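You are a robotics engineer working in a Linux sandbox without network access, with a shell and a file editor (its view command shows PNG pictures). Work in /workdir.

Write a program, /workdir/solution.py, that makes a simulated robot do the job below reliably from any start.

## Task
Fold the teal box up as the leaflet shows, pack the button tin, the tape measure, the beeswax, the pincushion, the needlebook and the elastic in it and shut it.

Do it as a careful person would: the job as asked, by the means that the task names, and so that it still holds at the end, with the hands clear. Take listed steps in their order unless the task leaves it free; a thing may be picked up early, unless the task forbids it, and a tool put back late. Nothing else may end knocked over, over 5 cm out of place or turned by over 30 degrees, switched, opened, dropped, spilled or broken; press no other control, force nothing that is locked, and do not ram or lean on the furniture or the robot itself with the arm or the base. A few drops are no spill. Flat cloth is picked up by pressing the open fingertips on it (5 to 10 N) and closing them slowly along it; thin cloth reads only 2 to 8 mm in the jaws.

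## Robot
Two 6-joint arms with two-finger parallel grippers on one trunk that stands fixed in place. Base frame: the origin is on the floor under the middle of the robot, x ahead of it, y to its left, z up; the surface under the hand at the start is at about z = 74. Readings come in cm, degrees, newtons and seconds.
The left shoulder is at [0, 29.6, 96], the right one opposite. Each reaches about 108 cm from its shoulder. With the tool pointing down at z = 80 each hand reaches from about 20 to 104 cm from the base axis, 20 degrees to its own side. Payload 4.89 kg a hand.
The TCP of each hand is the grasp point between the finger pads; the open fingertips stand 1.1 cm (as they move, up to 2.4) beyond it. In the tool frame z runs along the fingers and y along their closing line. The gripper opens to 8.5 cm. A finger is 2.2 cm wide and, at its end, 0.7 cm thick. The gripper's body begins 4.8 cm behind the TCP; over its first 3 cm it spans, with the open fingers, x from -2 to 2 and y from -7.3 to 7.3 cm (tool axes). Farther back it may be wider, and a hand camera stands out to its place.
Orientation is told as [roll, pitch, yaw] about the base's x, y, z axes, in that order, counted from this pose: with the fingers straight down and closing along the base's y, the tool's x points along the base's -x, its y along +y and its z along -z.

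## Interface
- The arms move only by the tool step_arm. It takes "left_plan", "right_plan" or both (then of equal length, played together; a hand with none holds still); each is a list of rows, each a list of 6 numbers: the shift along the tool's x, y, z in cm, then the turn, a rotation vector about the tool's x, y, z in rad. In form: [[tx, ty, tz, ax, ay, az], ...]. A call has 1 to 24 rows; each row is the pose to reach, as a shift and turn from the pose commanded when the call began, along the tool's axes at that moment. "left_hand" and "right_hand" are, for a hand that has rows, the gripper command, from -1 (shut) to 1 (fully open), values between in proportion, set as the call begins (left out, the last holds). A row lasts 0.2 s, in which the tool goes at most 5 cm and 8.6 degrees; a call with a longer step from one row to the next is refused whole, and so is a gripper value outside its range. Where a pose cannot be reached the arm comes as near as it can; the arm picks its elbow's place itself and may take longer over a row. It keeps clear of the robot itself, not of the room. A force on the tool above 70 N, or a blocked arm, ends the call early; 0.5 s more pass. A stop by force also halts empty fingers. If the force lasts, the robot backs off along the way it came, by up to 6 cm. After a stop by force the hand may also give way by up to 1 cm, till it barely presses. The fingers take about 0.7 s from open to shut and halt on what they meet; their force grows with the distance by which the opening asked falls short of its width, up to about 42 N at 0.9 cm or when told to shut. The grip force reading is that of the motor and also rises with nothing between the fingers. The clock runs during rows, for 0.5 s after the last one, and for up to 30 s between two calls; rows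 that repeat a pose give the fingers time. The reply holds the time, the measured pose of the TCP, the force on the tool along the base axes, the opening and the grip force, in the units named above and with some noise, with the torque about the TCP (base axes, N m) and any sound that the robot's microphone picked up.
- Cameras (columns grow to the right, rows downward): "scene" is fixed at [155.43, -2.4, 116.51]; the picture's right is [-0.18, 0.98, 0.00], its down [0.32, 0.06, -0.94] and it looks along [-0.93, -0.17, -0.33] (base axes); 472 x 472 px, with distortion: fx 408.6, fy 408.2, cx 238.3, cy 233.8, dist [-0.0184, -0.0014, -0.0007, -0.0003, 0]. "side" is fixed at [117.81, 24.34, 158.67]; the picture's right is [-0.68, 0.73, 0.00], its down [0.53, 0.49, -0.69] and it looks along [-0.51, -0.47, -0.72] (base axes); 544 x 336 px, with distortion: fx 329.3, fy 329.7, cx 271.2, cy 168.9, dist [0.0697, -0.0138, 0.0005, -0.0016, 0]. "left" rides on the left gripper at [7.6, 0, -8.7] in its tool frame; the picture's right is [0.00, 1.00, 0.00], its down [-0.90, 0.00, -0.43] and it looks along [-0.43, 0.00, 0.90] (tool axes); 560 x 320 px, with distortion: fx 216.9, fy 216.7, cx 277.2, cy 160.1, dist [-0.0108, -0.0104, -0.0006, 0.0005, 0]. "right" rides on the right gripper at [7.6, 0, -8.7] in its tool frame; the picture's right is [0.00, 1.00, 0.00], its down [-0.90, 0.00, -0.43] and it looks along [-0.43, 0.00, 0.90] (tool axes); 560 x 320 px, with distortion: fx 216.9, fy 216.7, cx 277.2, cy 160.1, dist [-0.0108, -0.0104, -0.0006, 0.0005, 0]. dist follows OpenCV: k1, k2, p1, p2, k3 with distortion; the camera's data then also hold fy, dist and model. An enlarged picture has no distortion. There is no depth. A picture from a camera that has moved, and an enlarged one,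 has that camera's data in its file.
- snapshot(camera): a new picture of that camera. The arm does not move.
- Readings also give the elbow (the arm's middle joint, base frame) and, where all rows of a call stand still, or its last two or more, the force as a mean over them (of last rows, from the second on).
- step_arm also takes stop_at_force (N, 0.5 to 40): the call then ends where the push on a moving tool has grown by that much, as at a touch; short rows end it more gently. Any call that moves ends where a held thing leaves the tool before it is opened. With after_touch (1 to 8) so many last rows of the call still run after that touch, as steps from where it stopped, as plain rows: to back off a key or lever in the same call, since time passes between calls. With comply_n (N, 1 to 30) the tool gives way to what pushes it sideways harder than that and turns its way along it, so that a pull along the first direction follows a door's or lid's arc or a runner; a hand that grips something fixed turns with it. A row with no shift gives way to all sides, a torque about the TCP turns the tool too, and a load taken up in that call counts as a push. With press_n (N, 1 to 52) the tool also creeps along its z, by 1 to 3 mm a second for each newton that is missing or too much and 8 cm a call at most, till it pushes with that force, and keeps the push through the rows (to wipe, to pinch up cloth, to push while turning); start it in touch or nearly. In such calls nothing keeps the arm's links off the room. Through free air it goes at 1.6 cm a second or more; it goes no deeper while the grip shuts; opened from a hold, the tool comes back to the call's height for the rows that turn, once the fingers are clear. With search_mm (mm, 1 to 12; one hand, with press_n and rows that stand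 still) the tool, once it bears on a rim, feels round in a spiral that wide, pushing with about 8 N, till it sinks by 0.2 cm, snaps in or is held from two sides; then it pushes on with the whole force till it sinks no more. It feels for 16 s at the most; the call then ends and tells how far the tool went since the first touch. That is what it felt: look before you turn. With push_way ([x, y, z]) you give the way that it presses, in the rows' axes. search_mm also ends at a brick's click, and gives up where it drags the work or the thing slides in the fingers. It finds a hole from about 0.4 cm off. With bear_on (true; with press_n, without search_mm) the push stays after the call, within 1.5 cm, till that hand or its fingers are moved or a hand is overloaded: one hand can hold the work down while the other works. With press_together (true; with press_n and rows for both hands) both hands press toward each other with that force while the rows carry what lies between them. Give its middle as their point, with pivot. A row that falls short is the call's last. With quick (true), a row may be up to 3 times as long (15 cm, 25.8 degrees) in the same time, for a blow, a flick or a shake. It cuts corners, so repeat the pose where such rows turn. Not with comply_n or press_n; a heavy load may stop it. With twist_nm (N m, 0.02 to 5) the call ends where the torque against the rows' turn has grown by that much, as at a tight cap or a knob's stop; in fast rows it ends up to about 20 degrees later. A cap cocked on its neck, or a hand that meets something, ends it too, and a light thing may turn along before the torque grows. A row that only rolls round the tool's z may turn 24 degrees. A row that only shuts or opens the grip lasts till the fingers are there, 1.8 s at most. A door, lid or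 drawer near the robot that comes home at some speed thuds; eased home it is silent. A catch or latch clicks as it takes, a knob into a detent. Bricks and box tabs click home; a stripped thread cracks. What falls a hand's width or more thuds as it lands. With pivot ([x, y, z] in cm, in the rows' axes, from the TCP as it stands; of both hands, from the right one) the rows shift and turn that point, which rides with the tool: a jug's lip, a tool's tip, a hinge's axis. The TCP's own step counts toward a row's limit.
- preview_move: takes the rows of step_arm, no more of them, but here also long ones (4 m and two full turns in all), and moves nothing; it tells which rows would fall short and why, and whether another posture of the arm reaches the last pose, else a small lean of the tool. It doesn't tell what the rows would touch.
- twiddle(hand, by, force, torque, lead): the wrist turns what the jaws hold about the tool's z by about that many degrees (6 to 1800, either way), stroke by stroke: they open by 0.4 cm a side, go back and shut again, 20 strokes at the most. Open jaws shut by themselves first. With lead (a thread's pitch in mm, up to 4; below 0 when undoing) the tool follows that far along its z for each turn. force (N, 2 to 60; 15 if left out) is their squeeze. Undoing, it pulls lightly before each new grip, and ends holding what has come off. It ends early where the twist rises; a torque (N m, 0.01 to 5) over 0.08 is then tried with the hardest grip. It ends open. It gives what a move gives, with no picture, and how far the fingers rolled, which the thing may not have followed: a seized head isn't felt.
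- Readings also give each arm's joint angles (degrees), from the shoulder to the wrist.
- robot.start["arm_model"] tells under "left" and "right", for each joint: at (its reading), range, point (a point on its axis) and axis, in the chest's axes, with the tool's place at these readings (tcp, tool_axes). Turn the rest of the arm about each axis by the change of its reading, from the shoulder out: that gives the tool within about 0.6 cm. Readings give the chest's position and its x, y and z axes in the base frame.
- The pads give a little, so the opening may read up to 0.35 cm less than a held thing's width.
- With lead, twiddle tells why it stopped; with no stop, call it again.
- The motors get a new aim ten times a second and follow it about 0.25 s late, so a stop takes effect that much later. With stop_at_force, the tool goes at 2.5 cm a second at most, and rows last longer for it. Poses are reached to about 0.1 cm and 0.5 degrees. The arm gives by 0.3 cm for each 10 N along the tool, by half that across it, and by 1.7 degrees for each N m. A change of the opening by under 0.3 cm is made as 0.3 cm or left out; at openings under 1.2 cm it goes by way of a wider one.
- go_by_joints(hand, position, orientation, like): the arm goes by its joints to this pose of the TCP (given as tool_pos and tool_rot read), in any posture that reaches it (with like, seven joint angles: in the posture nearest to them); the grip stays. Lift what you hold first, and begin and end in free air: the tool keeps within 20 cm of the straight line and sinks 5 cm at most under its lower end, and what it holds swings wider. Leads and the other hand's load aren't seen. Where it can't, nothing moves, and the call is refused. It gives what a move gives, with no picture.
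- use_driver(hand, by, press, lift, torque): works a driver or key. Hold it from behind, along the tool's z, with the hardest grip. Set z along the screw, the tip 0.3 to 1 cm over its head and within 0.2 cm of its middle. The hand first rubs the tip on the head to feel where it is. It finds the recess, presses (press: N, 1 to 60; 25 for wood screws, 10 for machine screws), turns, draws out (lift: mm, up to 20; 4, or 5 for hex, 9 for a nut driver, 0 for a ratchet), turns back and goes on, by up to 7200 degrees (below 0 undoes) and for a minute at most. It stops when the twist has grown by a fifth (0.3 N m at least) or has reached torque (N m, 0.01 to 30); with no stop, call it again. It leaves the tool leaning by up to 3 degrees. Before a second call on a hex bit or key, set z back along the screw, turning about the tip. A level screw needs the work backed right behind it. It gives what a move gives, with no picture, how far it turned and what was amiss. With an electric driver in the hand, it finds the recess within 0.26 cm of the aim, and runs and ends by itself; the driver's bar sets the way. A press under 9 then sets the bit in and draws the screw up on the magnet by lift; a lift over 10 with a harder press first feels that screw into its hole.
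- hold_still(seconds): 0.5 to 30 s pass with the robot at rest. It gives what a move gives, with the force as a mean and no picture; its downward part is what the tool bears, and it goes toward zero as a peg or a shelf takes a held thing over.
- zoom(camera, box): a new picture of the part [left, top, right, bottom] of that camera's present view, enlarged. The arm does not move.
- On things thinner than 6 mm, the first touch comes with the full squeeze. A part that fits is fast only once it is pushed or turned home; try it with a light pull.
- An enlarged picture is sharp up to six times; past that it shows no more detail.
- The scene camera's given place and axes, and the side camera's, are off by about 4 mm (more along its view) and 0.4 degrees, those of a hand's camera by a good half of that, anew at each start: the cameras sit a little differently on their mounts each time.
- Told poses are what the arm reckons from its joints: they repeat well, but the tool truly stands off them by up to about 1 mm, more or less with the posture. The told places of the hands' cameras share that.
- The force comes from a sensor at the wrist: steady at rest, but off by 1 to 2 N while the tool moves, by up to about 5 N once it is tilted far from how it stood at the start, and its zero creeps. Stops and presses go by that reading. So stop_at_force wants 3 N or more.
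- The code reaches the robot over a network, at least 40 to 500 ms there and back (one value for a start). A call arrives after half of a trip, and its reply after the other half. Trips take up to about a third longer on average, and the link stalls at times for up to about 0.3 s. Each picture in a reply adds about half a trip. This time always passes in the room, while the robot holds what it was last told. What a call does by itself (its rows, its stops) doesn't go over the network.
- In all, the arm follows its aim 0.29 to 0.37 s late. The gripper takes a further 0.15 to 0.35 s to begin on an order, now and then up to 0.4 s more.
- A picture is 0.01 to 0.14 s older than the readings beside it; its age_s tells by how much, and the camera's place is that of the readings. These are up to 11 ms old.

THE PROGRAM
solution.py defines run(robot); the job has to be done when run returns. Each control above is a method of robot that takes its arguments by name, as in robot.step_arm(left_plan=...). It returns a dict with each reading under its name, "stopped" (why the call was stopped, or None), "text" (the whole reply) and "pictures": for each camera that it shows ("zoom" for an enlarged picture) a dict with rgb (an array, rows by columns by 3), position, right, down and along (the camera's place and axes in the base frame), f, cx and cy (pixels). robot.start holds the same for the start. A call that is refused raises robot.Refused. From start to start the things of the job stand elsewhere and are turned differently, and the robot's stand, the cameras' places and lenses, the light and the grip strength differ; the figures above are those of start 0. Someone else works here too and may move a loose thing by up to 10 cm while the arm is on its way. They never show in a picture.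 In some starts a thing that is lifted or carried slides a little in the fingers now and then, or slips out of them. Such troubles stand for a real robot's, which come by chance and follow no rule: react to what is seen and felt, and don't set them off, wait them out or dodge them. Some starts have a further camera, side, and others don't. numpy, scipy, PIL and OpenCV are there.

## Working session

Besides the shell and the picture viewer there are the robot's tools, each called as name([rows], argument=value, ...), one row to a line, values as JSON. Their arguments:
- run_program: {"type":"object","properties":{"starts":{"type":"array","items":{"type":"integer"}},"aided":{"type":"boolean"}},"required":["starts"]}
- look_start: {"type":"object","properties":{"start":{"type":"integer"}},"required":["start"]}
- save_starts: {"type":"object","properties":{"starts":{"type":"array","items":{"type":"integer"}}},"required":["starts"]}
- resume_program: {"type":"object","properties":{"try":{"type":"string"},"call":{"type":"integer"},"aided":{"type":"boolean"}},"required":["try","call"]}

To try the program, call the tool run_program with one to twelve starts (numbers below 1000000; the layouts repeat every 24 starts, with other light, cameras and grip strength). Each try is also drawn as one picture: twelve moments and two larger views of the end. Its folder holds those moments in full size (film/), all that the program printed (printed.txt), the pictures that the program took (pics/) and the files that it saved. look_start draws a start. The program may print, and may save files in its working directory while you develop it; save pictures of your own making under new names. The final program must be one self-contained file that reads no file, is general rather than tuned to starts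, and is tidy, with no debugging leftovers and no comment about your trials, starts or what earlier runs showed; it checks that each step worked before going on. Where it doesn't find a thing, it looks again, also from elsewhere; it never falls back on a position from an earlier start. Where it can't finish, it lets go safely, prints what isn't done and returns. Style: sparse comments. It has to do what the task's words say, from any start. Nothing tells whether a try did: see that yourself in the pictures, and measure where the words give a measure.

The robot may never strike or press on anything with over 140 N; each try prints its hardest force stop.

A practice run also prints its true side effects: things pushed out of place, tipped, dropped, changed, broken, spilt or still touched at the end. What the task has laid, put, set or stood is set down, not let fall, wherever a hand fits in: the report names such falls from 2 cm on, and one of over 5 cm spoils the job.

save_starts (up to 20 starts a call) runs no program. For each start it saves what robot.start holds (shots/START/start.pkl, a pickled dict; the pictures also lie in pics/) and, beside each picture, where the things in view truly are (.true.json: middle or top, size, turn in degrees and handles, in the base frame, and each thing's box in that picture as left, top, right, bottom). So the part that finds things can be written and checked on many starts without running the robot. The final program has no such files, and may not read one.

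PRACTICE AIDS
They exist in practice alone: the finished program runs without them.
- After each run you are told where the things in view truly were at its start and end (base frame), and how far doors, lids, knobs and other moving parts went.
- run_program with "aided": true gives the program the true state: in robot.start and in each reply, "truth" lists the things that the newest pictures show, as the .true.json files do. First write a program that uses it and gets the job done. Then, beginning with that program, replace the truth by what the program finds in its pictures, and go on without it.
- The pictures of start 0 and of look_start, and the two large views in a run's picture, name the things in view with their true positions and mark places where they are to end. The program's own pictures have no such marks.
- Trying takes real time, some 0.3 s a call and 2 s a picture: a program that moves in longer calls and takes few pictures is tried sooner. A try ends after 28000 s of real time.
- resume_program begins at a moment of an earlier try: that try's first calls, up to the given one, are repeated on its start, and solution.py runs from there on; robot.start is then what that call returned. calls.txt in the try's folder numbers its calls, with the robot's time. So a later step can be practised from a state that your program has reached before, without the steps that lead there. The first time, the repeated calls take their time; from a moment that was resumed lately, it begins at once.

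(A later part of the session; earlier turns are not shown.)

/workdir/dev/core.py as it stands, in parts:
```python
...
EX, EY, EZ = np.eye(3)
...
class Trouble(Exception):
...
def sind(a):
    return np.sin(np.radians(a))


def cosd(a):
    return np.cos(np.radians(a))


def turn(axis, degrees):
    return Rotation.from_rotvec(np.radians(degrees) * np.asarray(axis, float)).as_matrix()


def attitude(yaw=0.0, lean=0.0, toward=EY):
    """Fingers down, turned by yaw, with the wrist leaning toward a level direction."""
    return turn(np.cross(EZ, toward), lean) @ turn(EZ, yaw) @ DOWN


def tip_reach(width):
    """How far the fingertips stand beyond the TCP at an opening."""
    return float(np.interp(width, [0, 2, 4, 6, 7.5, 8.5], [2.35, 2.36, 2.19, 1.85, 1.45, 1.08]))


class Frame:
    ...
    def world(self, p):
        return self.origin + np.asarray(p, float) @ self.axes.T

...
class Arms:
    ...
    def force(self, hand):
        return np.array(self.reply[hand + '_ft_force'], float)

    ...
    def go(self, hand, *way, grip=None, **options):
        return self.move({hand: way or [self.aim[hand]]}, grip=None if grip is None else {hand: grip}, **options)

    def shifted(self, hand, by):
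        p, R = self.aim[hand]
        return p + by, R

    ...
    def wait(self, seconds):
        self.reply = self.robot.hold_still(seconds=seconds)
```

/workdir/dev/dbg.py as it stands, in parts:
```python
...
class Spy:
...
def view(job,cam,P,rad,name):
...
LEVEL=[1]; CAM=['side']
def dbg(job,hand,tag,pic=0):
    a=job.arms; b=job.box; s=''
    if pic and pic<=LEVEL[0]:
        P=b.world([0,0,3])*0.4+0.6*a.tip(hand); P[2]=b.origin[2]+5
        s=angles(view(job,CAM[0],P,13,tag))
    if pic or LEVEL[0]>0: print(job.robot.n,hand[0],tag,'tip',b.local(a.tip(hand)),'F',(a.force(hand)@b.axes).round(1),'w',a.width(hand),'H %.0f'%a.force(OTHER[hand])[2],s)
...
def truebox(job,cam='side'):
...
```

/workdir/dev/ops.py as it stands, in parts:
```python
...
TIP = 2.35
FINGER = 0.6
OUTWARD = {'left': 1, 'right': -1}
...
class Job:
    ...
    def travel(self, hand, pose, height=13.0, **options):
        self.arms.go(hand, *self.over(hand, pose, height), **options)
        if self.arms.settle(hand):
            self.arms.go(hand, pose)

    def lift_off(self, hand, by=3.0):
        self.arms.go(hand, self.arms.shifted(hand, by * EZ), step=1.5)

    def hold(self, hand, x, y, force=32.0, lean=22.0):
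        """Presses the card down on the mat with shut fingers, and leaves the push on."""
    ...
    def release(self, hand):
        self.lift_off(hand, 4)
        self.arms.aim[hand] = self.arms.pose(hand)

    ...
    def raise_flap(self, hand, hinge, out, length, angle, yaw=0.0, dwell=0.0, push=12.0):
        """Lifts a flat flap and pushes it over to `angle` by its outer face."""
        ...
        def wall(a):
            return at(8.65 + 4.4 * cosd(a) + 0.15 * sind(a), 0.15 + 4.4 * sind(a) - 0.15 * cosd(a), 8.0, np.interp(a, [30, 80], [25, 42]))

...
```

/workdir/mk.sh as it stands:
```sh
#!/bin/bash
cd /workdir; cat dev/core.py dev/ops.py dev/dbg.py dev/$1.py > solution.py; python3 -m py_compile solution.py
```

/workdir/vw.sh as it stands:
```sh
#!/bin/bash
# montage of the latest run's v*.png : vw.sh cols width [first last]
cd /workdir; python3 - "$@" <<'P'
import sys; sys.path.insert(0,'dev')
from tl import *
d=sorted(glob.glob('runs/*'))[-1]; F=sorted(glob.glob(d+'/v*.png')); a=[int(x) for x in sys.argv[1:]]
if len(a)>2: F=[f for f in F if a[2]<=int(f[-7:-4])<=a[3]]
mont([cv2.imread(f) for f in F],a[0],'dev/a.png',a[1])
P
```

```bash
cd /workdir && cat >> dev/ops.py <<'E'

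    def seat_wall(self, hand):
        R = attitude(-90 * OUTWARD[hand])
        self.travel(hand, self.box.pose([8.3, 0, 6.2], R), grip=0)
        self.arms.go(hand, self.box.pose([8.3, 0, 4.6], R), step=0.4, rest=4); dbg(self, hand, 'seat', 1)
        self.lift_off(hand)

    def raise_back(self, hand):
        """Takes the lid by a wing and swings the back wall up."""
        arms, box = self.arms, self.box
        y = 9.2 * OUTWARD[hand]

        def at(a, depth=1.6):
            return box.pose([-8.65, y, 0.15] + turn(EY, a) @ [-13.0, 0, depth], attitude(0, a - 35, EX))

        self.travel(hand, at(0, 6.0), grip=4.0)
        arms.go(hand, at(0), step=1.5)
        arms.go(hand, grip=0, rest=3); dbg(self, hand, 'wing', 1)
        arms.go(hand, *map(at, range(6, 85, 6)), at(88), rest=2); dbg(self, hand, 'back up', 1)
        arms.go(hand, *map(at, range(80, 39, -8)))
        arms.go(hand, *[arms.aim[hand]] * 3, at(40, 8.0), grip=4.0, step=2); dbg(self, hand, 'back free', 1)

    def hold_corner(self, hand, force=22.0):
        arms, s = self.arms, OUTWARD[hand]
        R, toe = attitude(0, 38, s * EY), (0, FINGER * s, TIP)
        self.travel(hand, self.box.pose([9.2, 9.15 * s, 6.2], R, toe), 16, grip=0)
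        zero = arms.force(hand)
        arms.go(hand, self.box.pose([9.2, 9.15 * s, 5.15], R, toe), step=0.4)
        f = arms.force(hand) - zero; dbg(self, hand, 'corner1 %s' % f)
        if f[2] < 4:
            raise Trouble('no wall under the fingers')
        arms.go(hand, arms.shifted(hand, np.r_[f[:2] * 0.025 * force / f[2], (f[2] - force) * 0.04]), step=0.4)
        arms.go(hand, press_n=force, push_way=(-R[2]).tolist(), bear_on=True); dbg(self, hand, 'corner2 %s' % (arms.force(hand) - zero), 1)

    def shut_lid(self, hand):
        """One finger pushes the lid over, the other bends the flap and leads it in behind the front wall."""
        arms, box = self.arms, self.box
        yaw = -90 * OUTWARD[hand]
        forward = attitude(yaw).T @ EX

        def way(a):
            return np.array([sind(a), 0, cosd(a)])

        def on_lid(wall, lid, v):
            return np.array([-8.65, 0, 0.15]) + 5.3 * way(wall - 90) + (16.3 - v) * way(lid) + 0.15 * way(lid - 90)

        def at(point, lean, width):
            return box.pose(point, attitude(yaw, lean, EX), -forward * width / 2 + [0, 0, tip_reach(width)])

        def astride(lid, flap, u=2.4, v=4.2):
            rear = on_lid(90, lid, v)
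            span = on_lid(90, lid, 0) - 0.15 * way(lid - 90) + u * way(lid + flap) + 0.15 * way(lid + flap - 90) - rear
            width = float(np.linalg.norm(span))
            return at(rear, np.degrees(np.arctan2(-span[2], span[0])), width), width

        self.travel(hand, at(on_lid(28, -62, 1.0) - 1.5 * EX, -25, 6.5), 28, grip=6.5); dbg(self, hand, 'behind', 1)
        arms.go(hand, *[at(on_lid(a, a - 90, 1.2), np.interp(a, [30, 90], [-25, -15]), 6.5) for a in range(30, 91, 6)]); dbg(self, hand, 'upright', 1)
        arms.go(hand, *[at(on_lid(90, a, np.interp(a, [0, 35], [1.2, 4.2])), np.interp(a, [0, 60], [-15, -25]), 6.5) for a in range(4, 33, 4)]); dbg(self, hand, 'lid32', 1)
        arms.go(hand, *[at(on_lid(90, a, 4.2), np.interp(a, [0, 60], [-15, -25]), 6.5) for a in range(36, 61, 4)]); dbg(self, hand, 'lid60', 1)
        for lid, flap in ((62, 60), (64, 80), (66, 103)):
            pose, width = astride(lid, flap)
            arms.go(hand, pose, grip=width, swing=4, rest=1); dbg(self, hand, 'flap %d %.1f' % (flap, width), 1)
        arms.go(hand, *[astride(a, 103)[0] for a in (69, 72, 74)]); dbg(self, hand, 'entry', 1)
        arms.go(hand, *[astride(a, 103)[0] for a in (76, 78)]); dbg(self, hand, 'in', 1)
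        arms.go(hand, at(on_lid(90, 79, 4.2), -20, 5.5), grip=5.5, swing=5); dbg(self, hand, 'off', 1)
        arms.go(hand, *[at(on_lid(90, a, 4.2), -20, 5.5) for a in (83, 87, 90, 91.5)], rest=5); dbg(self, hand, 'shut', 1)
        self.lift_off(hand, 8); dbg(self, hand, 'left', 1)
E
cat > dev/x3.py <<'E'
def run(robot):
    job=Job(Spy(robot,136)); arms=job.arms; LEVEL[0]=1
    job.box=box=Frame([58.6,-6.96,74.07],0.1)
    job.seat_wall('right'); job.release('left'); truebox(job)
    job.travel('right',job.box.pose([-10,-16,12],attitude(0)))
    job.hold('left',-19.5,3.5)
    job.raise_flap('right',[-20.7,-9.2],-EY,4.3,170,dwell=3); truebox(job)
    job.release('left'); job.travel('left',job.box.pose([-20,20,12],attitude(0)))
    job.hold('right',-19.5,-3.5)
    job.raise_flap('left',[-20.7,9.2],EY,4.3,170,dwell=3); truebox(job)
    job.raise_flap('left',[-30.25,0],-EX,4.35,92,yaw=-90); truebox(job)
    job.release('right'); job.travel('right',job.box.pose([-20,-15,12],attitude(0)))
    job.hold('left',3,4.5)
    job.raise_back('right'); truebox(job)
E
./mk.sh x3
```

```text
(no output)
```

resume_program(try="runs/033_start14", call=136, aided=true)

```text
start 14: the program ran to its end; ended at 357 s after 63 calls; force stops 0; side effects: kit box is still touched; picture: runs/034_start14/film.png
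truly, at the start (base frame, cm): teal box middle [64.0, -13.4, 74.3], turned 78.0 degrees; button tin middle [102.0, -31.0, 75.9], turned -180.0 degrees; teal box inside top [63.9, -13.4, 74.4], turned 78.0 degrees; tape measure middle [93.0, -22.0, 75.8], turned -180.0 degrees; beeswax middle [102.0, -13.0, 75.8], turned -180.0 degrees; pincushion middle [93.0, -31.0, 75.9], turned -180.0 degrees; needlebook middle [102.0, -22.0, 75.8], turned -176.0 degrees; elastic middle [93.0, -13.0, 75.8], turned 177.0 degrees; helicopter leaflet middle [48.0, -48.9, 87.3], turned 0.0 degrees; lower rotor middle [62.5, -62.3, 74.7], turned 0.0 degrees; teal box right back ear middle [55.5, 0.9, 74.3], turned to 0.0 degrees (shut 90.0, open 0.0); helicopter frame middle [56.5, -68.5, 75.8], turned 0.0 degrees; teal box left side middle [61.5, -25.5, 74.3], turned to 0.0 degrees (shut 90.0, open 0.0); teal box right lid wing middle [44.4, 2.2, 74.3], turned to 0.0 degrees (shut 90.0, open 0.0); teal box right side middle [66.6, -1.4, 74.3], turned to 0.0 degrees (shut 90.0, open 0.0); teal box left back ear middle [50.5, -23.1, 74.3], turned to 0.0 degrees (shut 90.0, open 0.0)
truly, at the end (base frame, cm): teal box middle [58.2, -6.8, 74.3], turned 90.0 degrees; button tin middle [102.0, -31.0, 75.9], turned -180.0 degrees; teal box inside top [58.0, -6.8, 74.4], turned 90.0 degrees; tape measure middle [93.0, -22.0, 75.8], turned -180.0 degrees; beeswax middle [102.0, -13.0, 75.8], turned -180.0 degrees; pincushion middle [93.0, -31.0, 75.9], turned -180.0 degrees; needlebook middle [102.0, -22.0, 75.8], turned -176.0 degrees; elastic middle [93.0, -13.0, 75.8], turned 177.0 degrees; teal box right side middle [58.2, 2.9, 76.9], turned to 89.2 degrees (shut 90.0, open 0.0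); teal box inner wall middle [66.2, -6.7, 77.0], turned to 89.0 degrees (shut 90.0, open 0.0); teal box front wall middle [66.9, -6.7, 76.9], turned to 89.5 degrees (shut 90.0, open 0.0); teal box wall top middle [66.6, -6.7, 79.6], turned to 90.3 degrees (shut 90.0, open 0.0); teal box left lid wing middle [38.5, -16.1, 82.8], turned to 89.7 degrees (shut 90.0, open 0.0); teal box right back ear middle [49.9, -0.1, 77.0], turned to 90.3 degrees (shut 90.0, open 0.0); teal box left front ear middle [66.6, -13.5, 77.0], turned to 89.6 degrees (shut 90.0, open 0.0); teal box left side middle [58.3, -16.5, 76.9], turned to 89.2 degrees (shut 90.0, open 0.0)
truly, parts that move: teal box right back ear turns from 90 (shut) to 0 (open) degrees: 0 at the start, 0 to 90.4 on the way, 90.3 at the end; teal box left side turns from 90 (shut) to 0 (open) degrees: 0 at the start, 0 to 90.2 on the way, 89.2 at the end; teal box right lid wing turns from 90 (shut) to 0 (open) degrees: 0 at the start, -2.7 to 167.5 on the way, 96.9 at the end; teal box right side turns from 90 (shut) to 0 (open) degrees: 0 at the start, 0 to 90.9 on the way, 89.2 at the end; teal box left back ear turns from 90 (shut) to 0 (open) degrees: 0 at the start, 0 to 92.1 on the way, 92 at the end; teal box inner wall turns from 90 (shut) to 0 (open) degrees: 104.4 at the start, 89 to 108 on the way, 89 at the end; teal box front wall turns from 90 (shut) to 0 (open) degrees: 89.5 at the start, 89.4 to 90.3 on the way, 89.5 at the end; teal box wall top turns from 90 (shut) to 0 (open) degrees: 70.5 at the start, 70.5 to 90.3 on the way, 90.3 at the end
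8.26 -6.84] 0.3 tilt 0 N=89 P=89 NB=92 PB=90 FW=90 WT=90 IW=89
145 l hold1 [-2.6  0.7 11.4] tip [-19.52   2.47   0.74] F [-3.1  1.5 13.1] w 0.0 H 0 
147 l hold2 [-4.7  0.6 31.1] tip [-19.53   2.46   0.72] F [-5.2  1.4 32.8] w 0.0 H 0 
149 r mat -0.02 tip [-20.7  -14.8    0.09] F [-0.9 -1.7  4.1] w 0.0 H 32 
150 r preload -0.40 17.2 tip [-20.69 -14.09   0.08] F [ -0.2 -17.2   3.4] w 0.0 H 32 
151 r arc tip [-20.67 -11.91   3.91] F [-1.6 -9.8  7.1] w 0.0 H 33 
152 r back tip [-20.74 -14.75   2.27] F [-0.3  0.   0.3] w 0.0 H 33 
154 r fold tip [-20.66  -6.59   0.9 ] F [-1.2 -0.9  6.2] w 0.0 H 33 P=89 NB=92 PB=90 NW=168
155 r dwelt tip [-20.66  -6.59   0.88] F [-1.1 -0.9  5.4] w 0.0 H 33 
157 BOX [58.28 -6.78] -0.0 tilt 0 P=89 NB=92 PB=90 NW=97
161 r hold1 [-2.8 -0.3 14.3] tip [-19.45  -2.41   0.75] F [-3.9 -0.7 14.9] w 0.0 H 1 
163 r hold2 [-3.  -0.8 33.9] tip [-19.45  -2.42   0.73] F [-4.1 -1.2 34.5] w 0.0 H 1 
166 l mat -0.40 tip [-20.79  14.87  -0.5 ] F [-0.9  0.5  2. ] w 0.0 H 32 
167 l preload -0.40 23.4 tip [-20.82  14.5   -0.63] F [-0.6 24.2  1.6] w 0.0 H 32 
168 l arc tip [-20.8   12.16   3.5 ] F [-2.9  9.6 10.1] w 0.0 H 31 
169 l back tip [-20.8   15.22   1.73] F [-0.7  0.7  1.3] w 0.0 H 32 
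171 l fold tip [-20.69   6.63   0.85] F [-0.4 -0.3  7. ] w 0.0 H 32 N=89 NB=92 PB=90 NW=97 PW=167
172 l dwelt tip [-20.69   6.63   0.85] F [-0.3 -0.4  7. ] w 0.0 H 32 
174 BOX [58.28 -6.92] 0.6 tilt 0 N=89 NB=92 PB=90 NW=97 PW=97
176 l mat 0.08 tip [-36.02  -0.12   0.09] F [-2.2 -1.3  7.7] w 0.0 H 31 
177 l preload -0.40 13.2 tip [-35.22  -0.01   0.1 ] F [-14.1   1.3   6.6] w 0.0 H 31 
178 l arc tip [-33.1    0.03   3.89] F [-8.   1.9  5.7] w 0.0 H 31 
179 l back tip [-35.99  -0.09   2.2 ] F [-0.4  0.5  1.5] w 0.0 H 31 
181 l fold tip [-30.9   -0.05   3.29] F [-4.1 -0.2 -0.2] w 0.0 H 31 N=89 NB=92 PB=90 FL=99 NW=97 PW=97
183 BOX [58.39 -6.86] 0.5 tilt 0 N=89 NB=92 PB=90 FL=50 NW=97 PW=97
187 l hold1 [-3.4  1.8 10.3] tip [3.04 3.53 0.75] F [-4.   2.  11.7] w 0.0 H -0 
189 l hold2 [-0.7 -1.4 30. ] tip [3.03 3.53 0.73] F [-1.3 -1.2 31.4] w 0.0 H 0 
193 r wing tip [-21.62  -9.13   1.82] F [ 0.6  0.4 -0.6] w 0.26 H 32 P=89 PB=90 FW=90 WT=90 IW=89 FL=50 NW=90
195 r back up tip [-7.57 -9.19 13.3 ] F [-2.8 -1.  -6.1] w 0.26 H 32 P=89 NB=92 PB=90 FW=90 WT=90 IW=89 LID=3 NW=90
198 r back free tip [-13.43  -9.12  14.7 ] F [-0.3 -0.2 -0.2] w 3.99 H 32 N=89 P=89 PB=90 FW=90 WT=90 IW=89 BW=29 NW=90
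199 BOX [58.22 -6.76] 0.3 tilt 0 N=89 P=89 PB=90 FW=90 WT=90 IW=89 BW=29 NW=90
```

```bash
cd /workdir
./vw.sh 3 544 190 199; cat > dev/x3.py <<'E'
def run(robot):
    job=Job(Spy(robot,199)); arms=job.arms; LEVEL[0]=1
    job.box=box=Frame([58.22,-6.76,74.07],0.3)
    job.release('left'); job.hold_corner('left')
    job.shut_lid('right'); truebox(job)
    job.release('left'); job.travel('left',box.pose([0,25,20],attitude(0))); job.travel('right',box.pose([0,-15,25],attitude(0)),25)
    arms.wait(20); truebox(job); view(job,'side',box.world([0,0,3]),13,'end')
E
./mk.sh x3
```

```text
(no output)
```

View /workdir/dev/a.png

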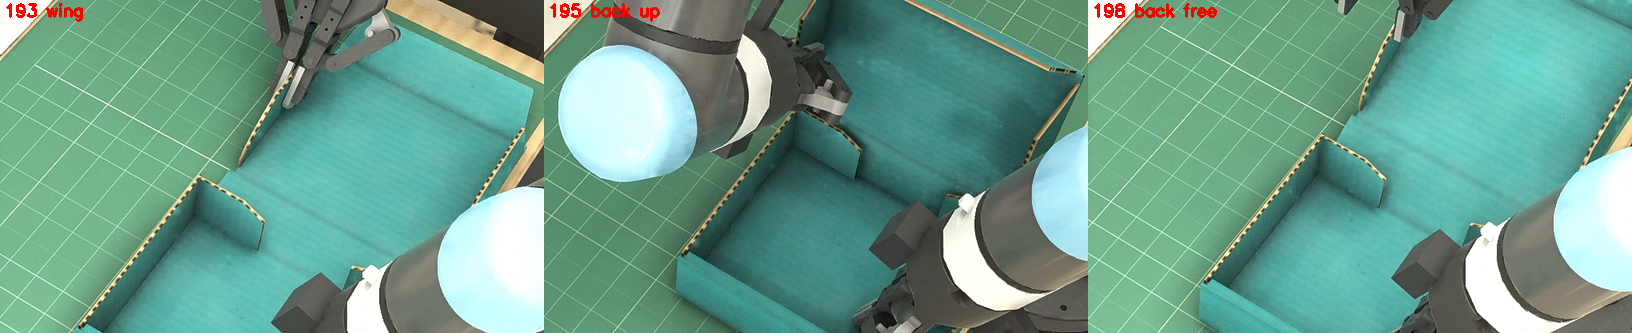

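resume_program(try="runs/034_start14", call=199, aided=true)

```text
start 14: the program ran to its end; ended at 422 s after 37 calls; force stops 0; side effects: none; picture: runs/035_start14/film.png
truly, at the start (base frame, cm): teal box middle [64.0, -13.4, 74.3], turned 78.0 degrees; button tin middle [102.0, -31.0, 75.9], turned -180.0 degrees; teal box inside top [63.9, -13.4, 74.4], turned 78.0 degrees; tape measure middle [93.0, -22.0, 75.8], turned -180.0 degrees; beeswax middle [102.0, -13.0, 75.8], turned -180.0 degrees; pincushion middle [93.0, -31.0, 75.9], turned -180.0 degrees; needlebook middle [102.0, -22.0, 75.8], turned -176.0 degrees; elastic middle [93.0, -13.0, 75.8], turned 177.0 degrees; helicopter leaflet middle [48.0, -48.9, 87.3], turned 0.0 degrees; lower rotor middle [62.5, -62.3, 74.7], turned 0.0 degrees; teal box right back ear middle [55.5, 0.9, 74.3], turned to 0.0 degrees (shut 90.0, open 0.0); helicopter frame middle [56.5, -68.5, 75.8], turned 0.0 degrees; teal box left side middle [61.5, -25.5, 74.3], turned to 0.0 degrees (shut 90.0, open 0.0); teal box right lid wing middle [44.4, 2.2, 74.3], turned to 0.0 degrees (shut 90.0, open 0.0); teal box right side middle [66.6, -1.4, 74.3], turned to 0.0 degrees (shut 90.0, open 0.0); teal box left back ear middle [50.5, -23.1, 74.3], turned to 0.0 degrees (shut 90.0, open 0.0)
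truly, at the end (base frame, cm): teal box middle [58.1, -6.7, 74.3], turned 90.0 degrees; button tin middle [102.0, -31.0, 75.9], turned -180.0 degrees; teal box inside top [57.9, -6.7, 74.4], turned 90.0 degrees; tape measure middle [93.0, -22.0, 75.8], turned -180.0 degrees; beeswax middle [102.0, -13.0, 75.8], turned -180.0 degrees; pincushion middle [93.0, -31.0, 75.9], turned -180.0 degrees; needlebook middle [102.0, -22.0, 75.8], turned -176.0 degrees; elastic middle [93.0, -13.0, 75.8], turned 177.0 degrees; teal box right side middle [58.0, 3.0, 76.9], turned to 89.3 degrees (shut 90.0, open 0.0); teal box left side middle [58.1, -16.3, 76.9], turned to 89.3 degrees (shut 90.0, open 0.0); teal box left back ear middle [49.9, -13.5, 77.0], turned to 92.0 degrees (shut 90.0, open 0.0); teal box wall top middle [66.4, -6.6, 79.6], turned to 90.6 degrees (shut 90.0, open 0.0); teal box right back ear middle [49.7, 0.0, 77.0], turned to 90.3 degrees (shut 90.0, open 0.0); teal box inner wall middle [66.0, -6.6, 77.0], turned to 88.6 degrees (shut 90.0, open 0.0); teal box front wall middle [66.7, -6.6, 76.9], turned to 89.5 degrees (shut 90.0, open 0.0); teal box left lid wing middle [37.0, -16.0, 80.6], turned to 89.7 degrees (shut 90.0, open 0.0)
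truly, parts that move: teal box right back ear turns from 90 (shut) to 0 (open) degrees: 0 at the start, 0 to 90.4 on the way, 90.3 at the end; teal box left side turns from 90 (shut) to 0 (open) degrees: 0 at the start, 0 to 89.3 on the way, 89.3 at the end; teal box right lid wing turns from 90 (shut) to 0 (open) degrees: 0 at the start, -2.7 to 167.5 on the way, 96.8 at the end; teal box right side turns from 90 (shut) to 0 (open) degrees: 0 at the start, 0 to 89.3 on the way, 89.3 at the end; teal box left back ear turns from 90 (shut) to 0 (open) degrees: 0 at the start, 0 to 92.1 on the way, 92 at the end; teal box wall top turns from 90 (shut) to 0 (open) degrees: 82.5 at the start, 82.5 to 90.6 on the way, 90.6 at the end; teal box inner wall turns from 90 (shut) to 0 (open) degrees: 96.6 at the start, 88.6 to 96.6 on the way, 88.6 at the end; teal box front wall turns from 90 (shut) to 0 (open) degrees: 89.5 at the start, 89.4 to 89.5 on the way, 89.5 at the end
202 l corner1 [-1.7  0.5  6.9] tip [9.24 8.68 5.89] F [-2.8  1.6  8. ] w 0.0 H 0 
205 l corner2 [-0.8  0.6 21.2] tip [9.23 8.77 5.77] F [-1.9  1.7 22.3] w 0.0 H 0 P=89 NF=90 NB=92 FW=90 WT=90 IW=89 LID=-1 NW=90
207 r behind tip [-25.26  -0.01  10.4 ] F [-1.9 -0.7  0.6] w 6.57 H 22 P=89 FW=90 WT=90 IW=89 LID=-1 FL=94 NW=90 PW=97
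209 r upright tip [-5.47 -0.05 20.83] F [-0.6 -1.5  2.5] w 6.53 H 21 P=89 FW=90 WT=90 IW=89 LID=9 FL=113 NW=90 PW=97
211 r lid32 tip [ 1.04 -0.04 16.54] F [ 0.1 -1.   0.2] w 6.47 H 22 N=89 P=89 NF=90 NB=92 PB=90 FW=90 WT=90 IW=89
213 r lid60 tip [ 5.03 -0.08 12.43] F [-0.4 -0.7  0.2] w 6.47 H 22 N=89 P=89 NF=90 NB=92 PB=90 FW=90 WT=90 IW=89
215 r flap 60 5.9 tip [ 5.   -0.09 11.1 ] F [-0.  -0.5  0. ] w 6.01 H 21 N=89 P=89 NF=90 NB=92 PB=90 FW=90 WT=90 IW=89
217 r flap 80 5.4 tip [ 4.86 -0.05 10.45] F [-0.2 -0.6  0.7] w 5.41 H 22 N=89 P=89 NF=90 NB=92 PB=90 FW=90 WT=90 IW=89
219 r flap 103 4.6 tip [ 4.64 -0.09  9.87] F [-0.4 -0.4  0.5] w 4.59 H 21 N=89 P=89 NF=90 NB=92 PB=90 FW=90 WT=90 IW=89
221 r entry tip [ 5.09 -0.12  8.08] F [-0.3 -0.5  0.8] w 4.59 H 21 N=89 P=89 NF=90 NB=92 PB=90 FW=90 WT=91 IW=89
223 r in tip [ 5.27 -0.09  7.05] F [-0.5 -0.4  0.8] w 4.59 H 22 N=89 P=89 NF=90 NB=92 PB=90 FW=90 WT=91 IW=89
225 r off tip [ 5.95 -0.1   8.54] F [ 0.2 -0.8 -0.9] w 5.48 H 21 N=89 P=89 NF=90 NB=92 PB=90 FW=90 WT=91 IW=89
227 r shut tip [ 6.21 -0.08  5.85] F [-0.1 -0.9  0. ] w 5.48 H 21 N=89 P=89 NF=90 NB=92 PB=90 FW=90 WT=91 IW=89
229 r left tip [ 6.17 -0.09 13.93] F [-0.  -1.  -0.5] w 5.48 H 21 N=89 P=89 NF=90 NB=92 PB=90 FW=90 WT=91 IW=89
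230 BOX [58.14 -6.71] 0.2 tilt 1 N=89 P=89 NF=90 NB=92 PB=90 FW=90 WT=91 IW=89
235 BOX [58.06 -6.66] 0.3 tilt 0 N=89 P=89 NF=90 NB=92 PB=90 FW=90 WT=91 IW=89
```

```bash
cd /workdir && ./vw.sh 2 700 204 211
```

```text
(no output)
```

View /workdir/dev/a.png

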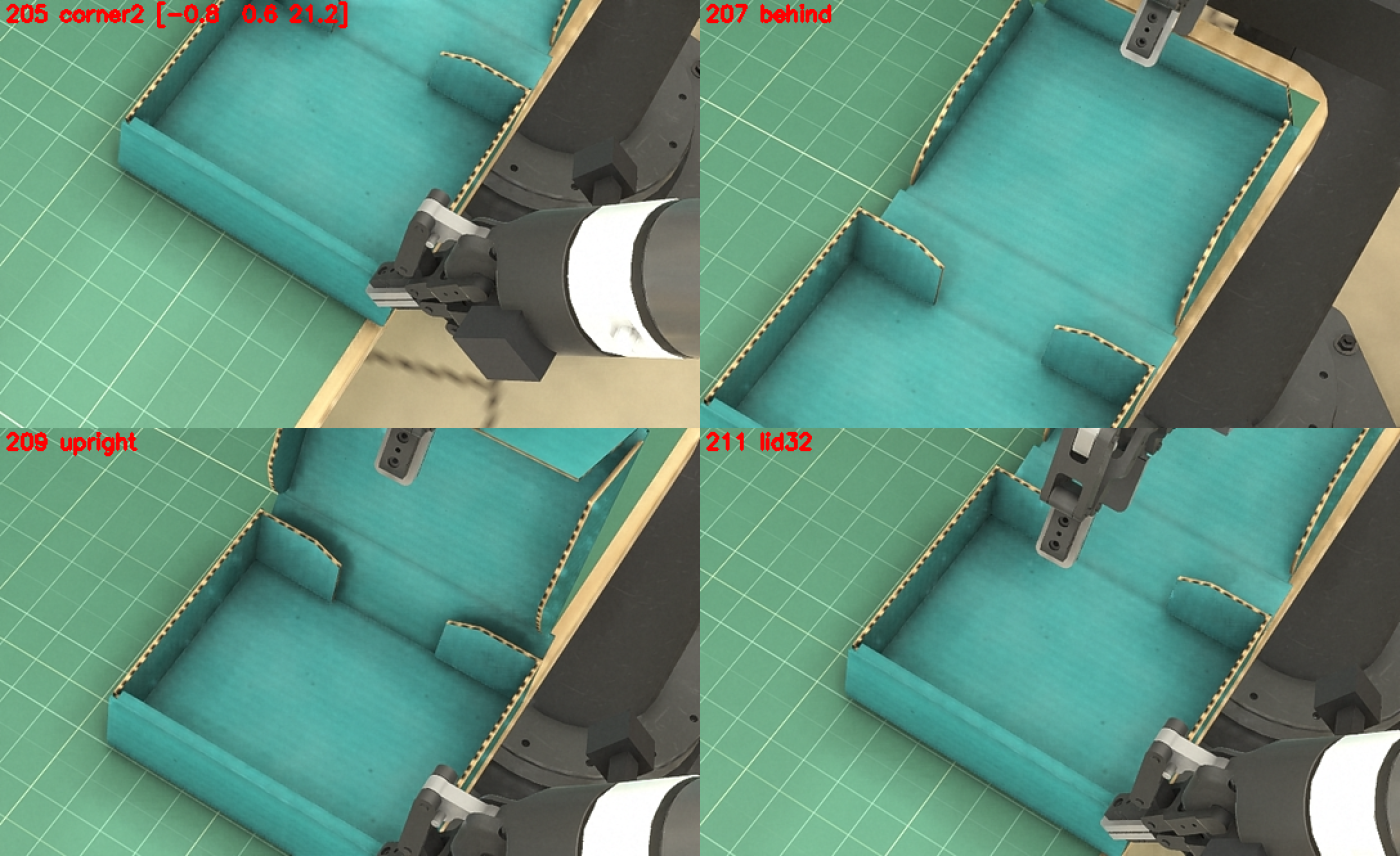

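```bash
cd /workdir && python3 - <<'E'
s=open('dev/ops.py').read()
old=s[s.index("        self.travel(hand, at(on_lid(28"):s.index("        arms.go(hand, *[at(on_lid(90, a, np.interp(a, [0, 35]")]
new='''        top = on_lid(rest, rest - 90, 0) + 4.35 * way(rest - 40)
        self.travel(hand, at(top + 1.0 * EZ + 4.2 * way(-110), -20, 8.4), 28, grip=8.4)
        arms.go(hand, at(top + 5.5 * way(160) + 3.5 * way(-110), -20, 8.4), step=1.5); dbg(self, hand, 'behind', 1)
        arms.go(hand, *[at(on_lid(a, a - 90, 1.8), np.interp(a, [30, 90], [-30, -15]), 8.4) for a in np.linspace(rest - 2, 90, 11)]); dbg(self, hand, 'upright', 1)
        arms.go(hand, at(on_lid(90, 0, 1.8), -15, 6.5), grip=6.5)
'''
s=s.replace(old,new).replace("def shut_lid(self, hand):","def shut_lid(self, hand, rest):").replace("np.interp(a, [0, 35], [1.2, 4.2])","np.interp(a, [0, 35], [1.8, 4.2])")
open('dev/ops.py','w').write(s)
E
cat > dev/x3.py <<'E'
def run(robot):
    job=Job(Spy(robot,205)); arms=job.arms; LEVEL[0]=1
    job.box=box=Frame([58.22,-6.76,74.07],0.3)
    job.shut_lid('right',28); truebox(job)
    job.release('left'); job.travel('left',box.pose([0,25,20],attitude(0))); job.travel('right',box.pose([0,-15,25],attitude(0)),25)
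    arms.wait(20); truebox(job); view(job,'side',box.world([0,0,3]),13,'end')
E
./mk.sh x3
```

```text
(no output)
```

resume_program(try="runs/035_start14", call=205, aided=true)

```text
start 14: the program ran to its end; ended at 428 s after 35 calls; force stops 0; side effects: none; picture: runs/036_start14/film.png
truly, at the start (base frame, cm): teal box middle [64.0, -13.4, 74.3], turned 78.0 degrees; button tin middle [102.0, -31.0, 75.9], turned -180.0 degrees; teal box inside top [63.9, -13.4, 74.4], turned 78.0 degrees; tape measure middle [93.0, -22.0, 75.8], turned -180.0 degrees; beeswax middle [102.0, -13.0, 75.8], turned -180.0 degrees; pincushion middle [93.0, -31.0, 75.9], turned -180.0 degrees; needlebook middle [102.0, -22.0, 75.8], turned -176.0 degrees; elastic middle [93.0, -13.0, 75.8], turned 177.0 degrees; helicopter leaflet middle [48.0, -48.9, 87.3], turned 0.0 degrees; lower rotor middle [62.5, -62.3, 74.7], turned 0.0 degrees; teal box right back ear middle [55.5, 0.9, 74.3], turned to 0.0 degrees (shut 90.0, open 0.0); helicopter frame middle [56.5, -68.5, 75.8], turned 0.0 degrees; teal box left side middle [61.5, -25.5, 74.3], turned to 0.0 degrees (shut 90.0, open 0.0); teal box right lid wing middle [44.4, 2.2, 74.3], turned to 0.0 degrees (shut 90.0, open 0.0); teal box right side middle [66.6, -1.4, 74.3], turned to 0.0 degrees (shut 90.0, open 0.0); teal box left back ear middle [50.5, -23.1, 74.3], turned to 0.0 degrees (shut 90.0, open 0.0)
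truly, at the end (base frame, cm): teal box middle [59.5, -7.0, 74.3], turned 90.0 degrees; button tin middle [102.0, -31.0, 75.9], turned -180.0 degrees; teal box inside top [59.3, -7.0, 74.4], turned 90.0 degrees; tape measure middle [93.0, -22.0, 75.8], turned -180.0 degrees; beeswax middle [102.0, -13.0, 75.8], turned -180.0 degrees; pincushion middle [93.0, -31.0, 75.9], turned -180.0 degrees; needlebook middle [102.0, -22.0, 75.8], turned -176.0 degrees; elastic middle [93.0, -13.0, 75.8], turned 177.0 degrees; teal box left lid wing middle [50.2, -16.0, 86.2], turned to 95.5 degrees (shut 90.0, open 0.0); teal box lid flap middle [48.2, -7.0, 96.2], turned to -33.7 degrees (shut 90.0, open 0.0); teal box right lid wing middle [50.3, 2.0, 86.2], turned to 95.5 degrees (shut 90.0, open 0.0); teal box lid middle [48.1, -7.0, 86.1], turned to 52.2 degrees (shut 90.0, open 0.0); teal box right side middle [59.6, 2.5, 76.9], turned to 91.4 degrees (shut 90.0, open 0.0); teal box left side middle [59.4, -16.6, 76.9], turned to 91.4 degrees (shut 90.0, open 0.0); teal box left back ear middle [51.1, -13.6, 76.8], turned to 89.0 degrees (shut 90.0, open 0.0); teal box right back ear middle [51.2, -0.3, 76.8], turned to 89.0 degrees (shut 90.0, open 0.0)
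truly, parts that move: teal box right back ear turns from 90 (shut) to 0 (open) degrees: 0 at the start, 0 to 90.3 on the way, 89 at the end; teal box left side turns from 90 (shut) to 0 (open) degrees: 0 at the start, 0 to 91.4 on the way, 91.4 at the end; teal box right lid wing turns from 90 (shut) to 0 (open) degrees: 0 at the start, 0 to 97.2 on the way, 95.5 at the end; teal box right side turns from 90 (shut) to 0 (open) degrees: 0 at the start, 0 to 91.4 on the way, 91.4 at the end; teal box left back ear turns from 90 (shut) to 0 (open) degrees: 0 at the start, 0 to 92 on the way, 89 at the end; teal box inner wall turns from 90 (shut) to 0 (open) degrees: 89 at the start, 86.2 to 89 on the way, 86.2 at the end; teal box front wall turns from 90 (shut) to 0 (open) degrees: 89.5 at the start, 89.4 to 89.5 on the way, 89.5 at the end; teal box wall top turns from 90 (shut) to 0 (open) degrees: 90.3 at the start, 90.3 to 93 on the way, 93 at the end
209 r behind tip [-25.7    0.09   8.2 ] F [-0.5 -1.3  0.5] w 8.45 H 22 P=89 FW=90 WT=90 IW=89 LID=-1 FL=55 NW=90 PW=97
211 r upright tip [-4.45 -0.05 19.8 ] F [-1.1 -0.6  0.4] w 8.45 H 22 P=89 FW=90 WT=90 IW=89 LID=7 FL=50 NW=90 PW=97
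214 r lid32 tip [ 1.07 -0.11 16.85] F [ 0.8 -4.2  8.6] w 7.23 H 21 P=89 FW=90 WT=90 IW=89 LID=40 FL=30 NW=90 PW=97
 ! 215 ['stopped in row 7 (right hand): the held thing left the tool; the commanded pose is now the measured one']
216 r lid60 tip [ 5.22 -0.17 12.69] F [ 2.6 -0.5  2.1] w 6.37 H 22 P=91 FW=90 WT=92 IW=87 LID=68 FL=-45 NW=96 PW=97
218 r flap 60 5.9 tip [ 5.   -0.03 11.14] F [ 2.2 -1.5  2.8] w 6.04 H 22 P=91 FW=90 WT=92 IW=87 LID=69 FL=-39 NW=96 PW=96
220 r flap 80 5.4 tip [ 4.86 -0.01 10.41] F [ 3.4 -1.4  2.9] w 5.45 H 21 P=91 FW=90 WT=93 IW=87 LID=73 FL=-47 NW=96 PW=96
222 r flap 103 4.6 tip [ 4.61 -0.06  9.83] F [ 3.2 -0.9  2.8] w 4.59 H 21 P=91 NF=90 FW=90 WT=93 IW=87 LID=77 FL=-57 PW=96
224 r entry tip [ 5.08 -0.02  7.95] F [ 2.1 -1.   2.5] w 4.59 H 22 P=91 NF=90 FW=90 WT=93 IW=86 LID=80 FL=-49 PW=96
226 r in tip [ 5.26 -0.01  7.  ] F [ 2.7 -0.7  2.4] w 4.59 H 22 P=91 NF=90 FW=90 WT=93 IW=86 LID=83 FL=-49 PW=96
228 r off tip [ 5.87 -0.01  8.37] F [ 1.1 -1.   1.1] w 5.54 H 22 P=91 NF=90 FW=90 WT=93 IW=86 LID=84 FL=-76 PW=96
230 r shut tip [ 6.18 -0.05  5.82] F [ 2.2 -1.3  2.1] w 5.54 H 22 P=91 NF=90 FW=90 WT=93 IW=86 LID=95 FL=-84 PW=96
232 r left tip [ 6.1  -0.05 13.74] F [-0.2 -1.  -0.8] w 5.48 H 21 P=91 FW=90 WT=93 IW=86 LID=66 FL=-37 NW=96 PW=96
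233 BOX [57.92 -6.53] -1.1 tilt 1 P=91 FW=90 WT=93 IW=86 LID=66 FL=-37 NW=96 PW=96
239 BOX [59.5  -7.03] -0.6 tilt 0 N=91 P=91 NF=90 NB=89 LID=52 FL=-34 NW=96 PW=96
```

```bash
cd /workdir && ./vw.sh 4 430
```

```text
(no output)
```

View /workdir/dev/a.png

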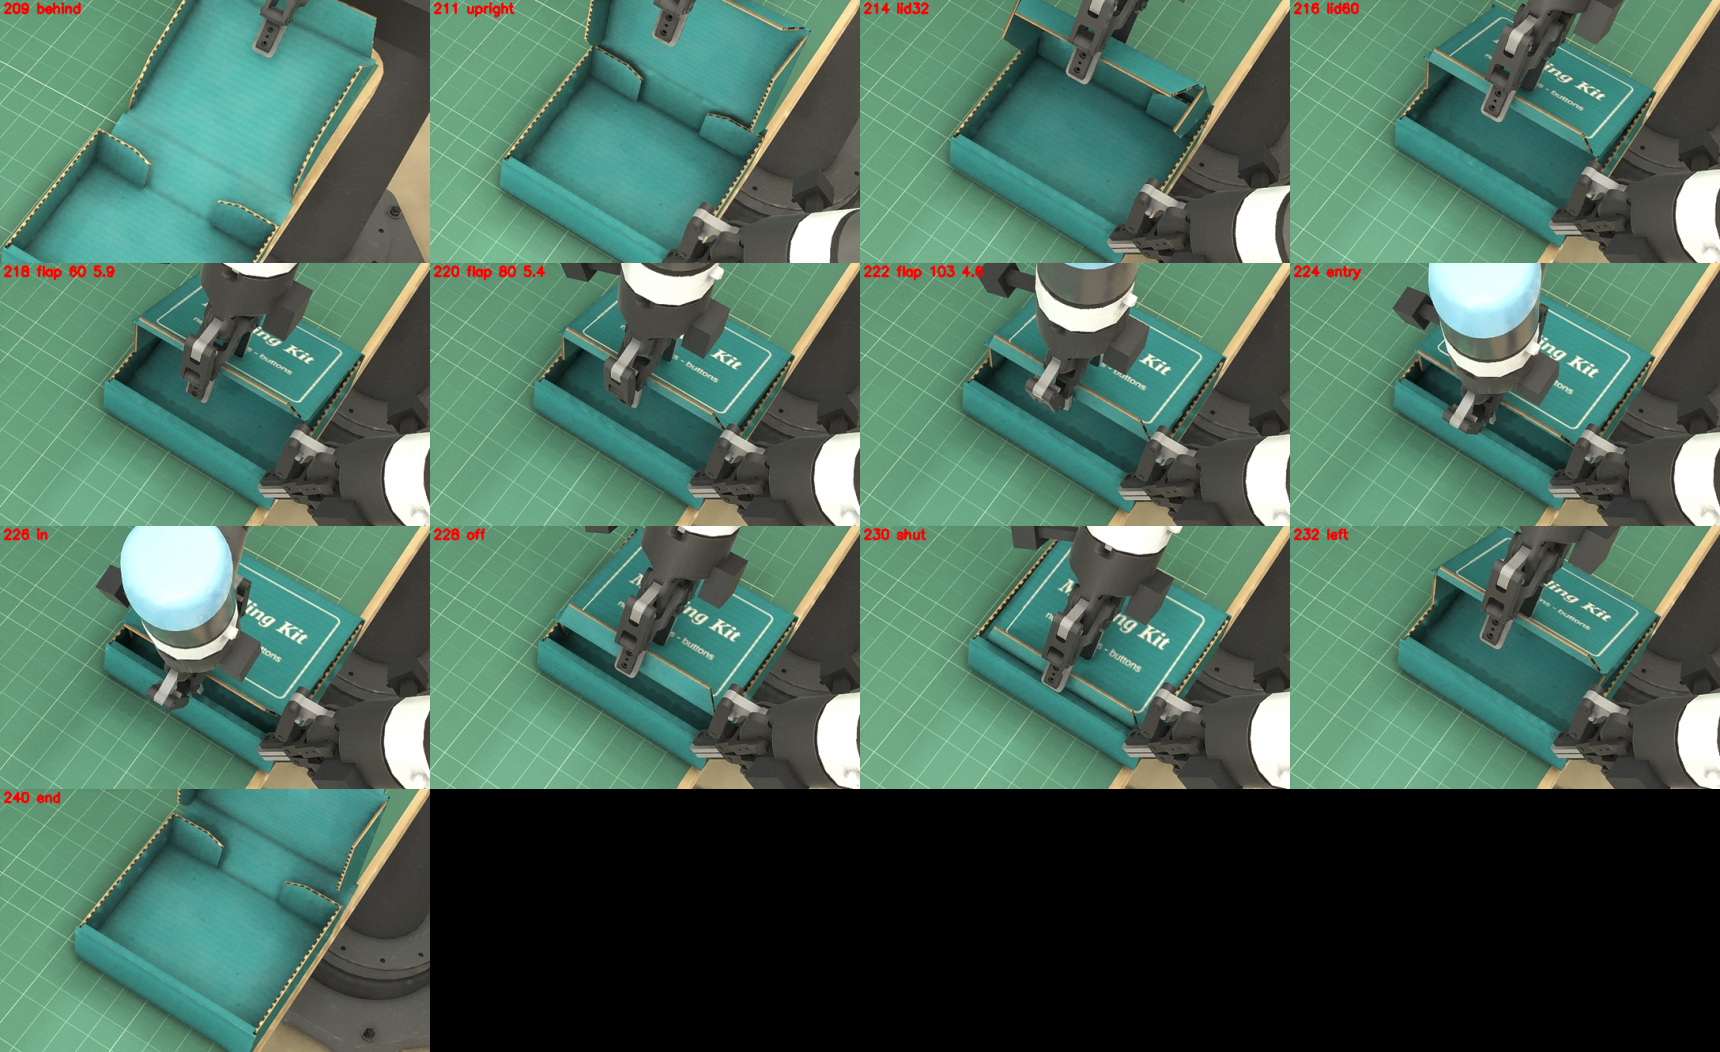

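```bash
cd /workdir && python3 - <<'E'
s=open('dev/ops.py').read()
i=s.index("        def astride(lid, flap")
s=s[:i]+'''        def pushed(lid, v, lean, width):
            return at(on_lid(np.interp(lid, [0, 20, 60, 90], [87, 82, 83, 87]), lid, v), lean, width)

        def astride(lid, flap, u=2.5, width=4.4):
            wall = np.interp(lid, [60, 75], [83, 85])
            front = on_lid(wall, lid, 0) - 0.15 * way(lid - 90) + u * way(lid + flap) + 0.15 * way(lid + flap - 90)
            lean = lid - 90 + np.degrees(np.arcsin((on_lid(wall, lid, 0) - front) @ way(lid - 90) / width))
            return at(front - width * way(90 + lean), lean, width)

        top = on_lid(rest, rest - 90, 0) + 4.35 * way(rest - 40)
        self.travel(hand, at(top + 1.0 * EZ + 4.2 * way(-110), -20, 8.4), 28, grip=8.4)
        arms.go(hand, at(top + 5.5 * way(160) + 3.5 * way(-110), -20, 8.4), step=1.5); dbg(self, hand, 'behind', 1)
        arms.go(hand, *[at(on_lid(a, a - 90, 1.8), np.interp(a, [30, 90], [-30, -15]), 8.4) for a in np.linspace(rest - 2, 87, 11)]); dbg(self, hand, 'upright', 1)
        arms.go(hand, *[pushed(a, np.interp(a, [0, 30], [1.8, 3.0]), -15 - a / 12, 8.4) for a in range(4, 33, 4)]); dbg(self, hand, 'lid32', 1)
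        arms.go(hand, *[pushed(a, 3.0, -15 - a / 12, 8.4) for a in range(36, 61, 4)]); dbg(self, hand, 'lid60', 1)
        arms.go(hand, pushed(60, 2.5, -15, 4.4), grip=4.4, step=0.7, rest=2); dbg(self, hand, 'narrow', 1)
        arms.go(hand, astride(61, 60), astride(63, 80), swing=4); dbg(self, hand, 'flap80', 1)
        arms.go(hand, astride(65, 93), astride(67, 104), swing=4); dbg(self, hand, 'flap104', 1)
        arms.go(hand, *[astride(a, 104) for a in (70, 72, 74)]); dbg(self, hand, 'entry', 1)
        arms.go(hand, *[astride(a, 104) for a in (76, 78)]); dbg(self, hand, 'in', 1)
        arms.go(hand, pushed(79, 4.2, -20, 4.4), swing=5); dbg(self, hand, 'off', 1)
        arms.go(hand, *[pushed(a, 4.2, -20, 4.4) for a in (83, 87, 90, 91.5)], rest=5); dbg(self, hand, 'shut', 1)
        self.lift_off(hand, 8); dbg(self, hand, 'left', 1)
'''
open('dev/ops.py','w').write(s)
E
./mk.sh x3
```

```text
(no output)
```

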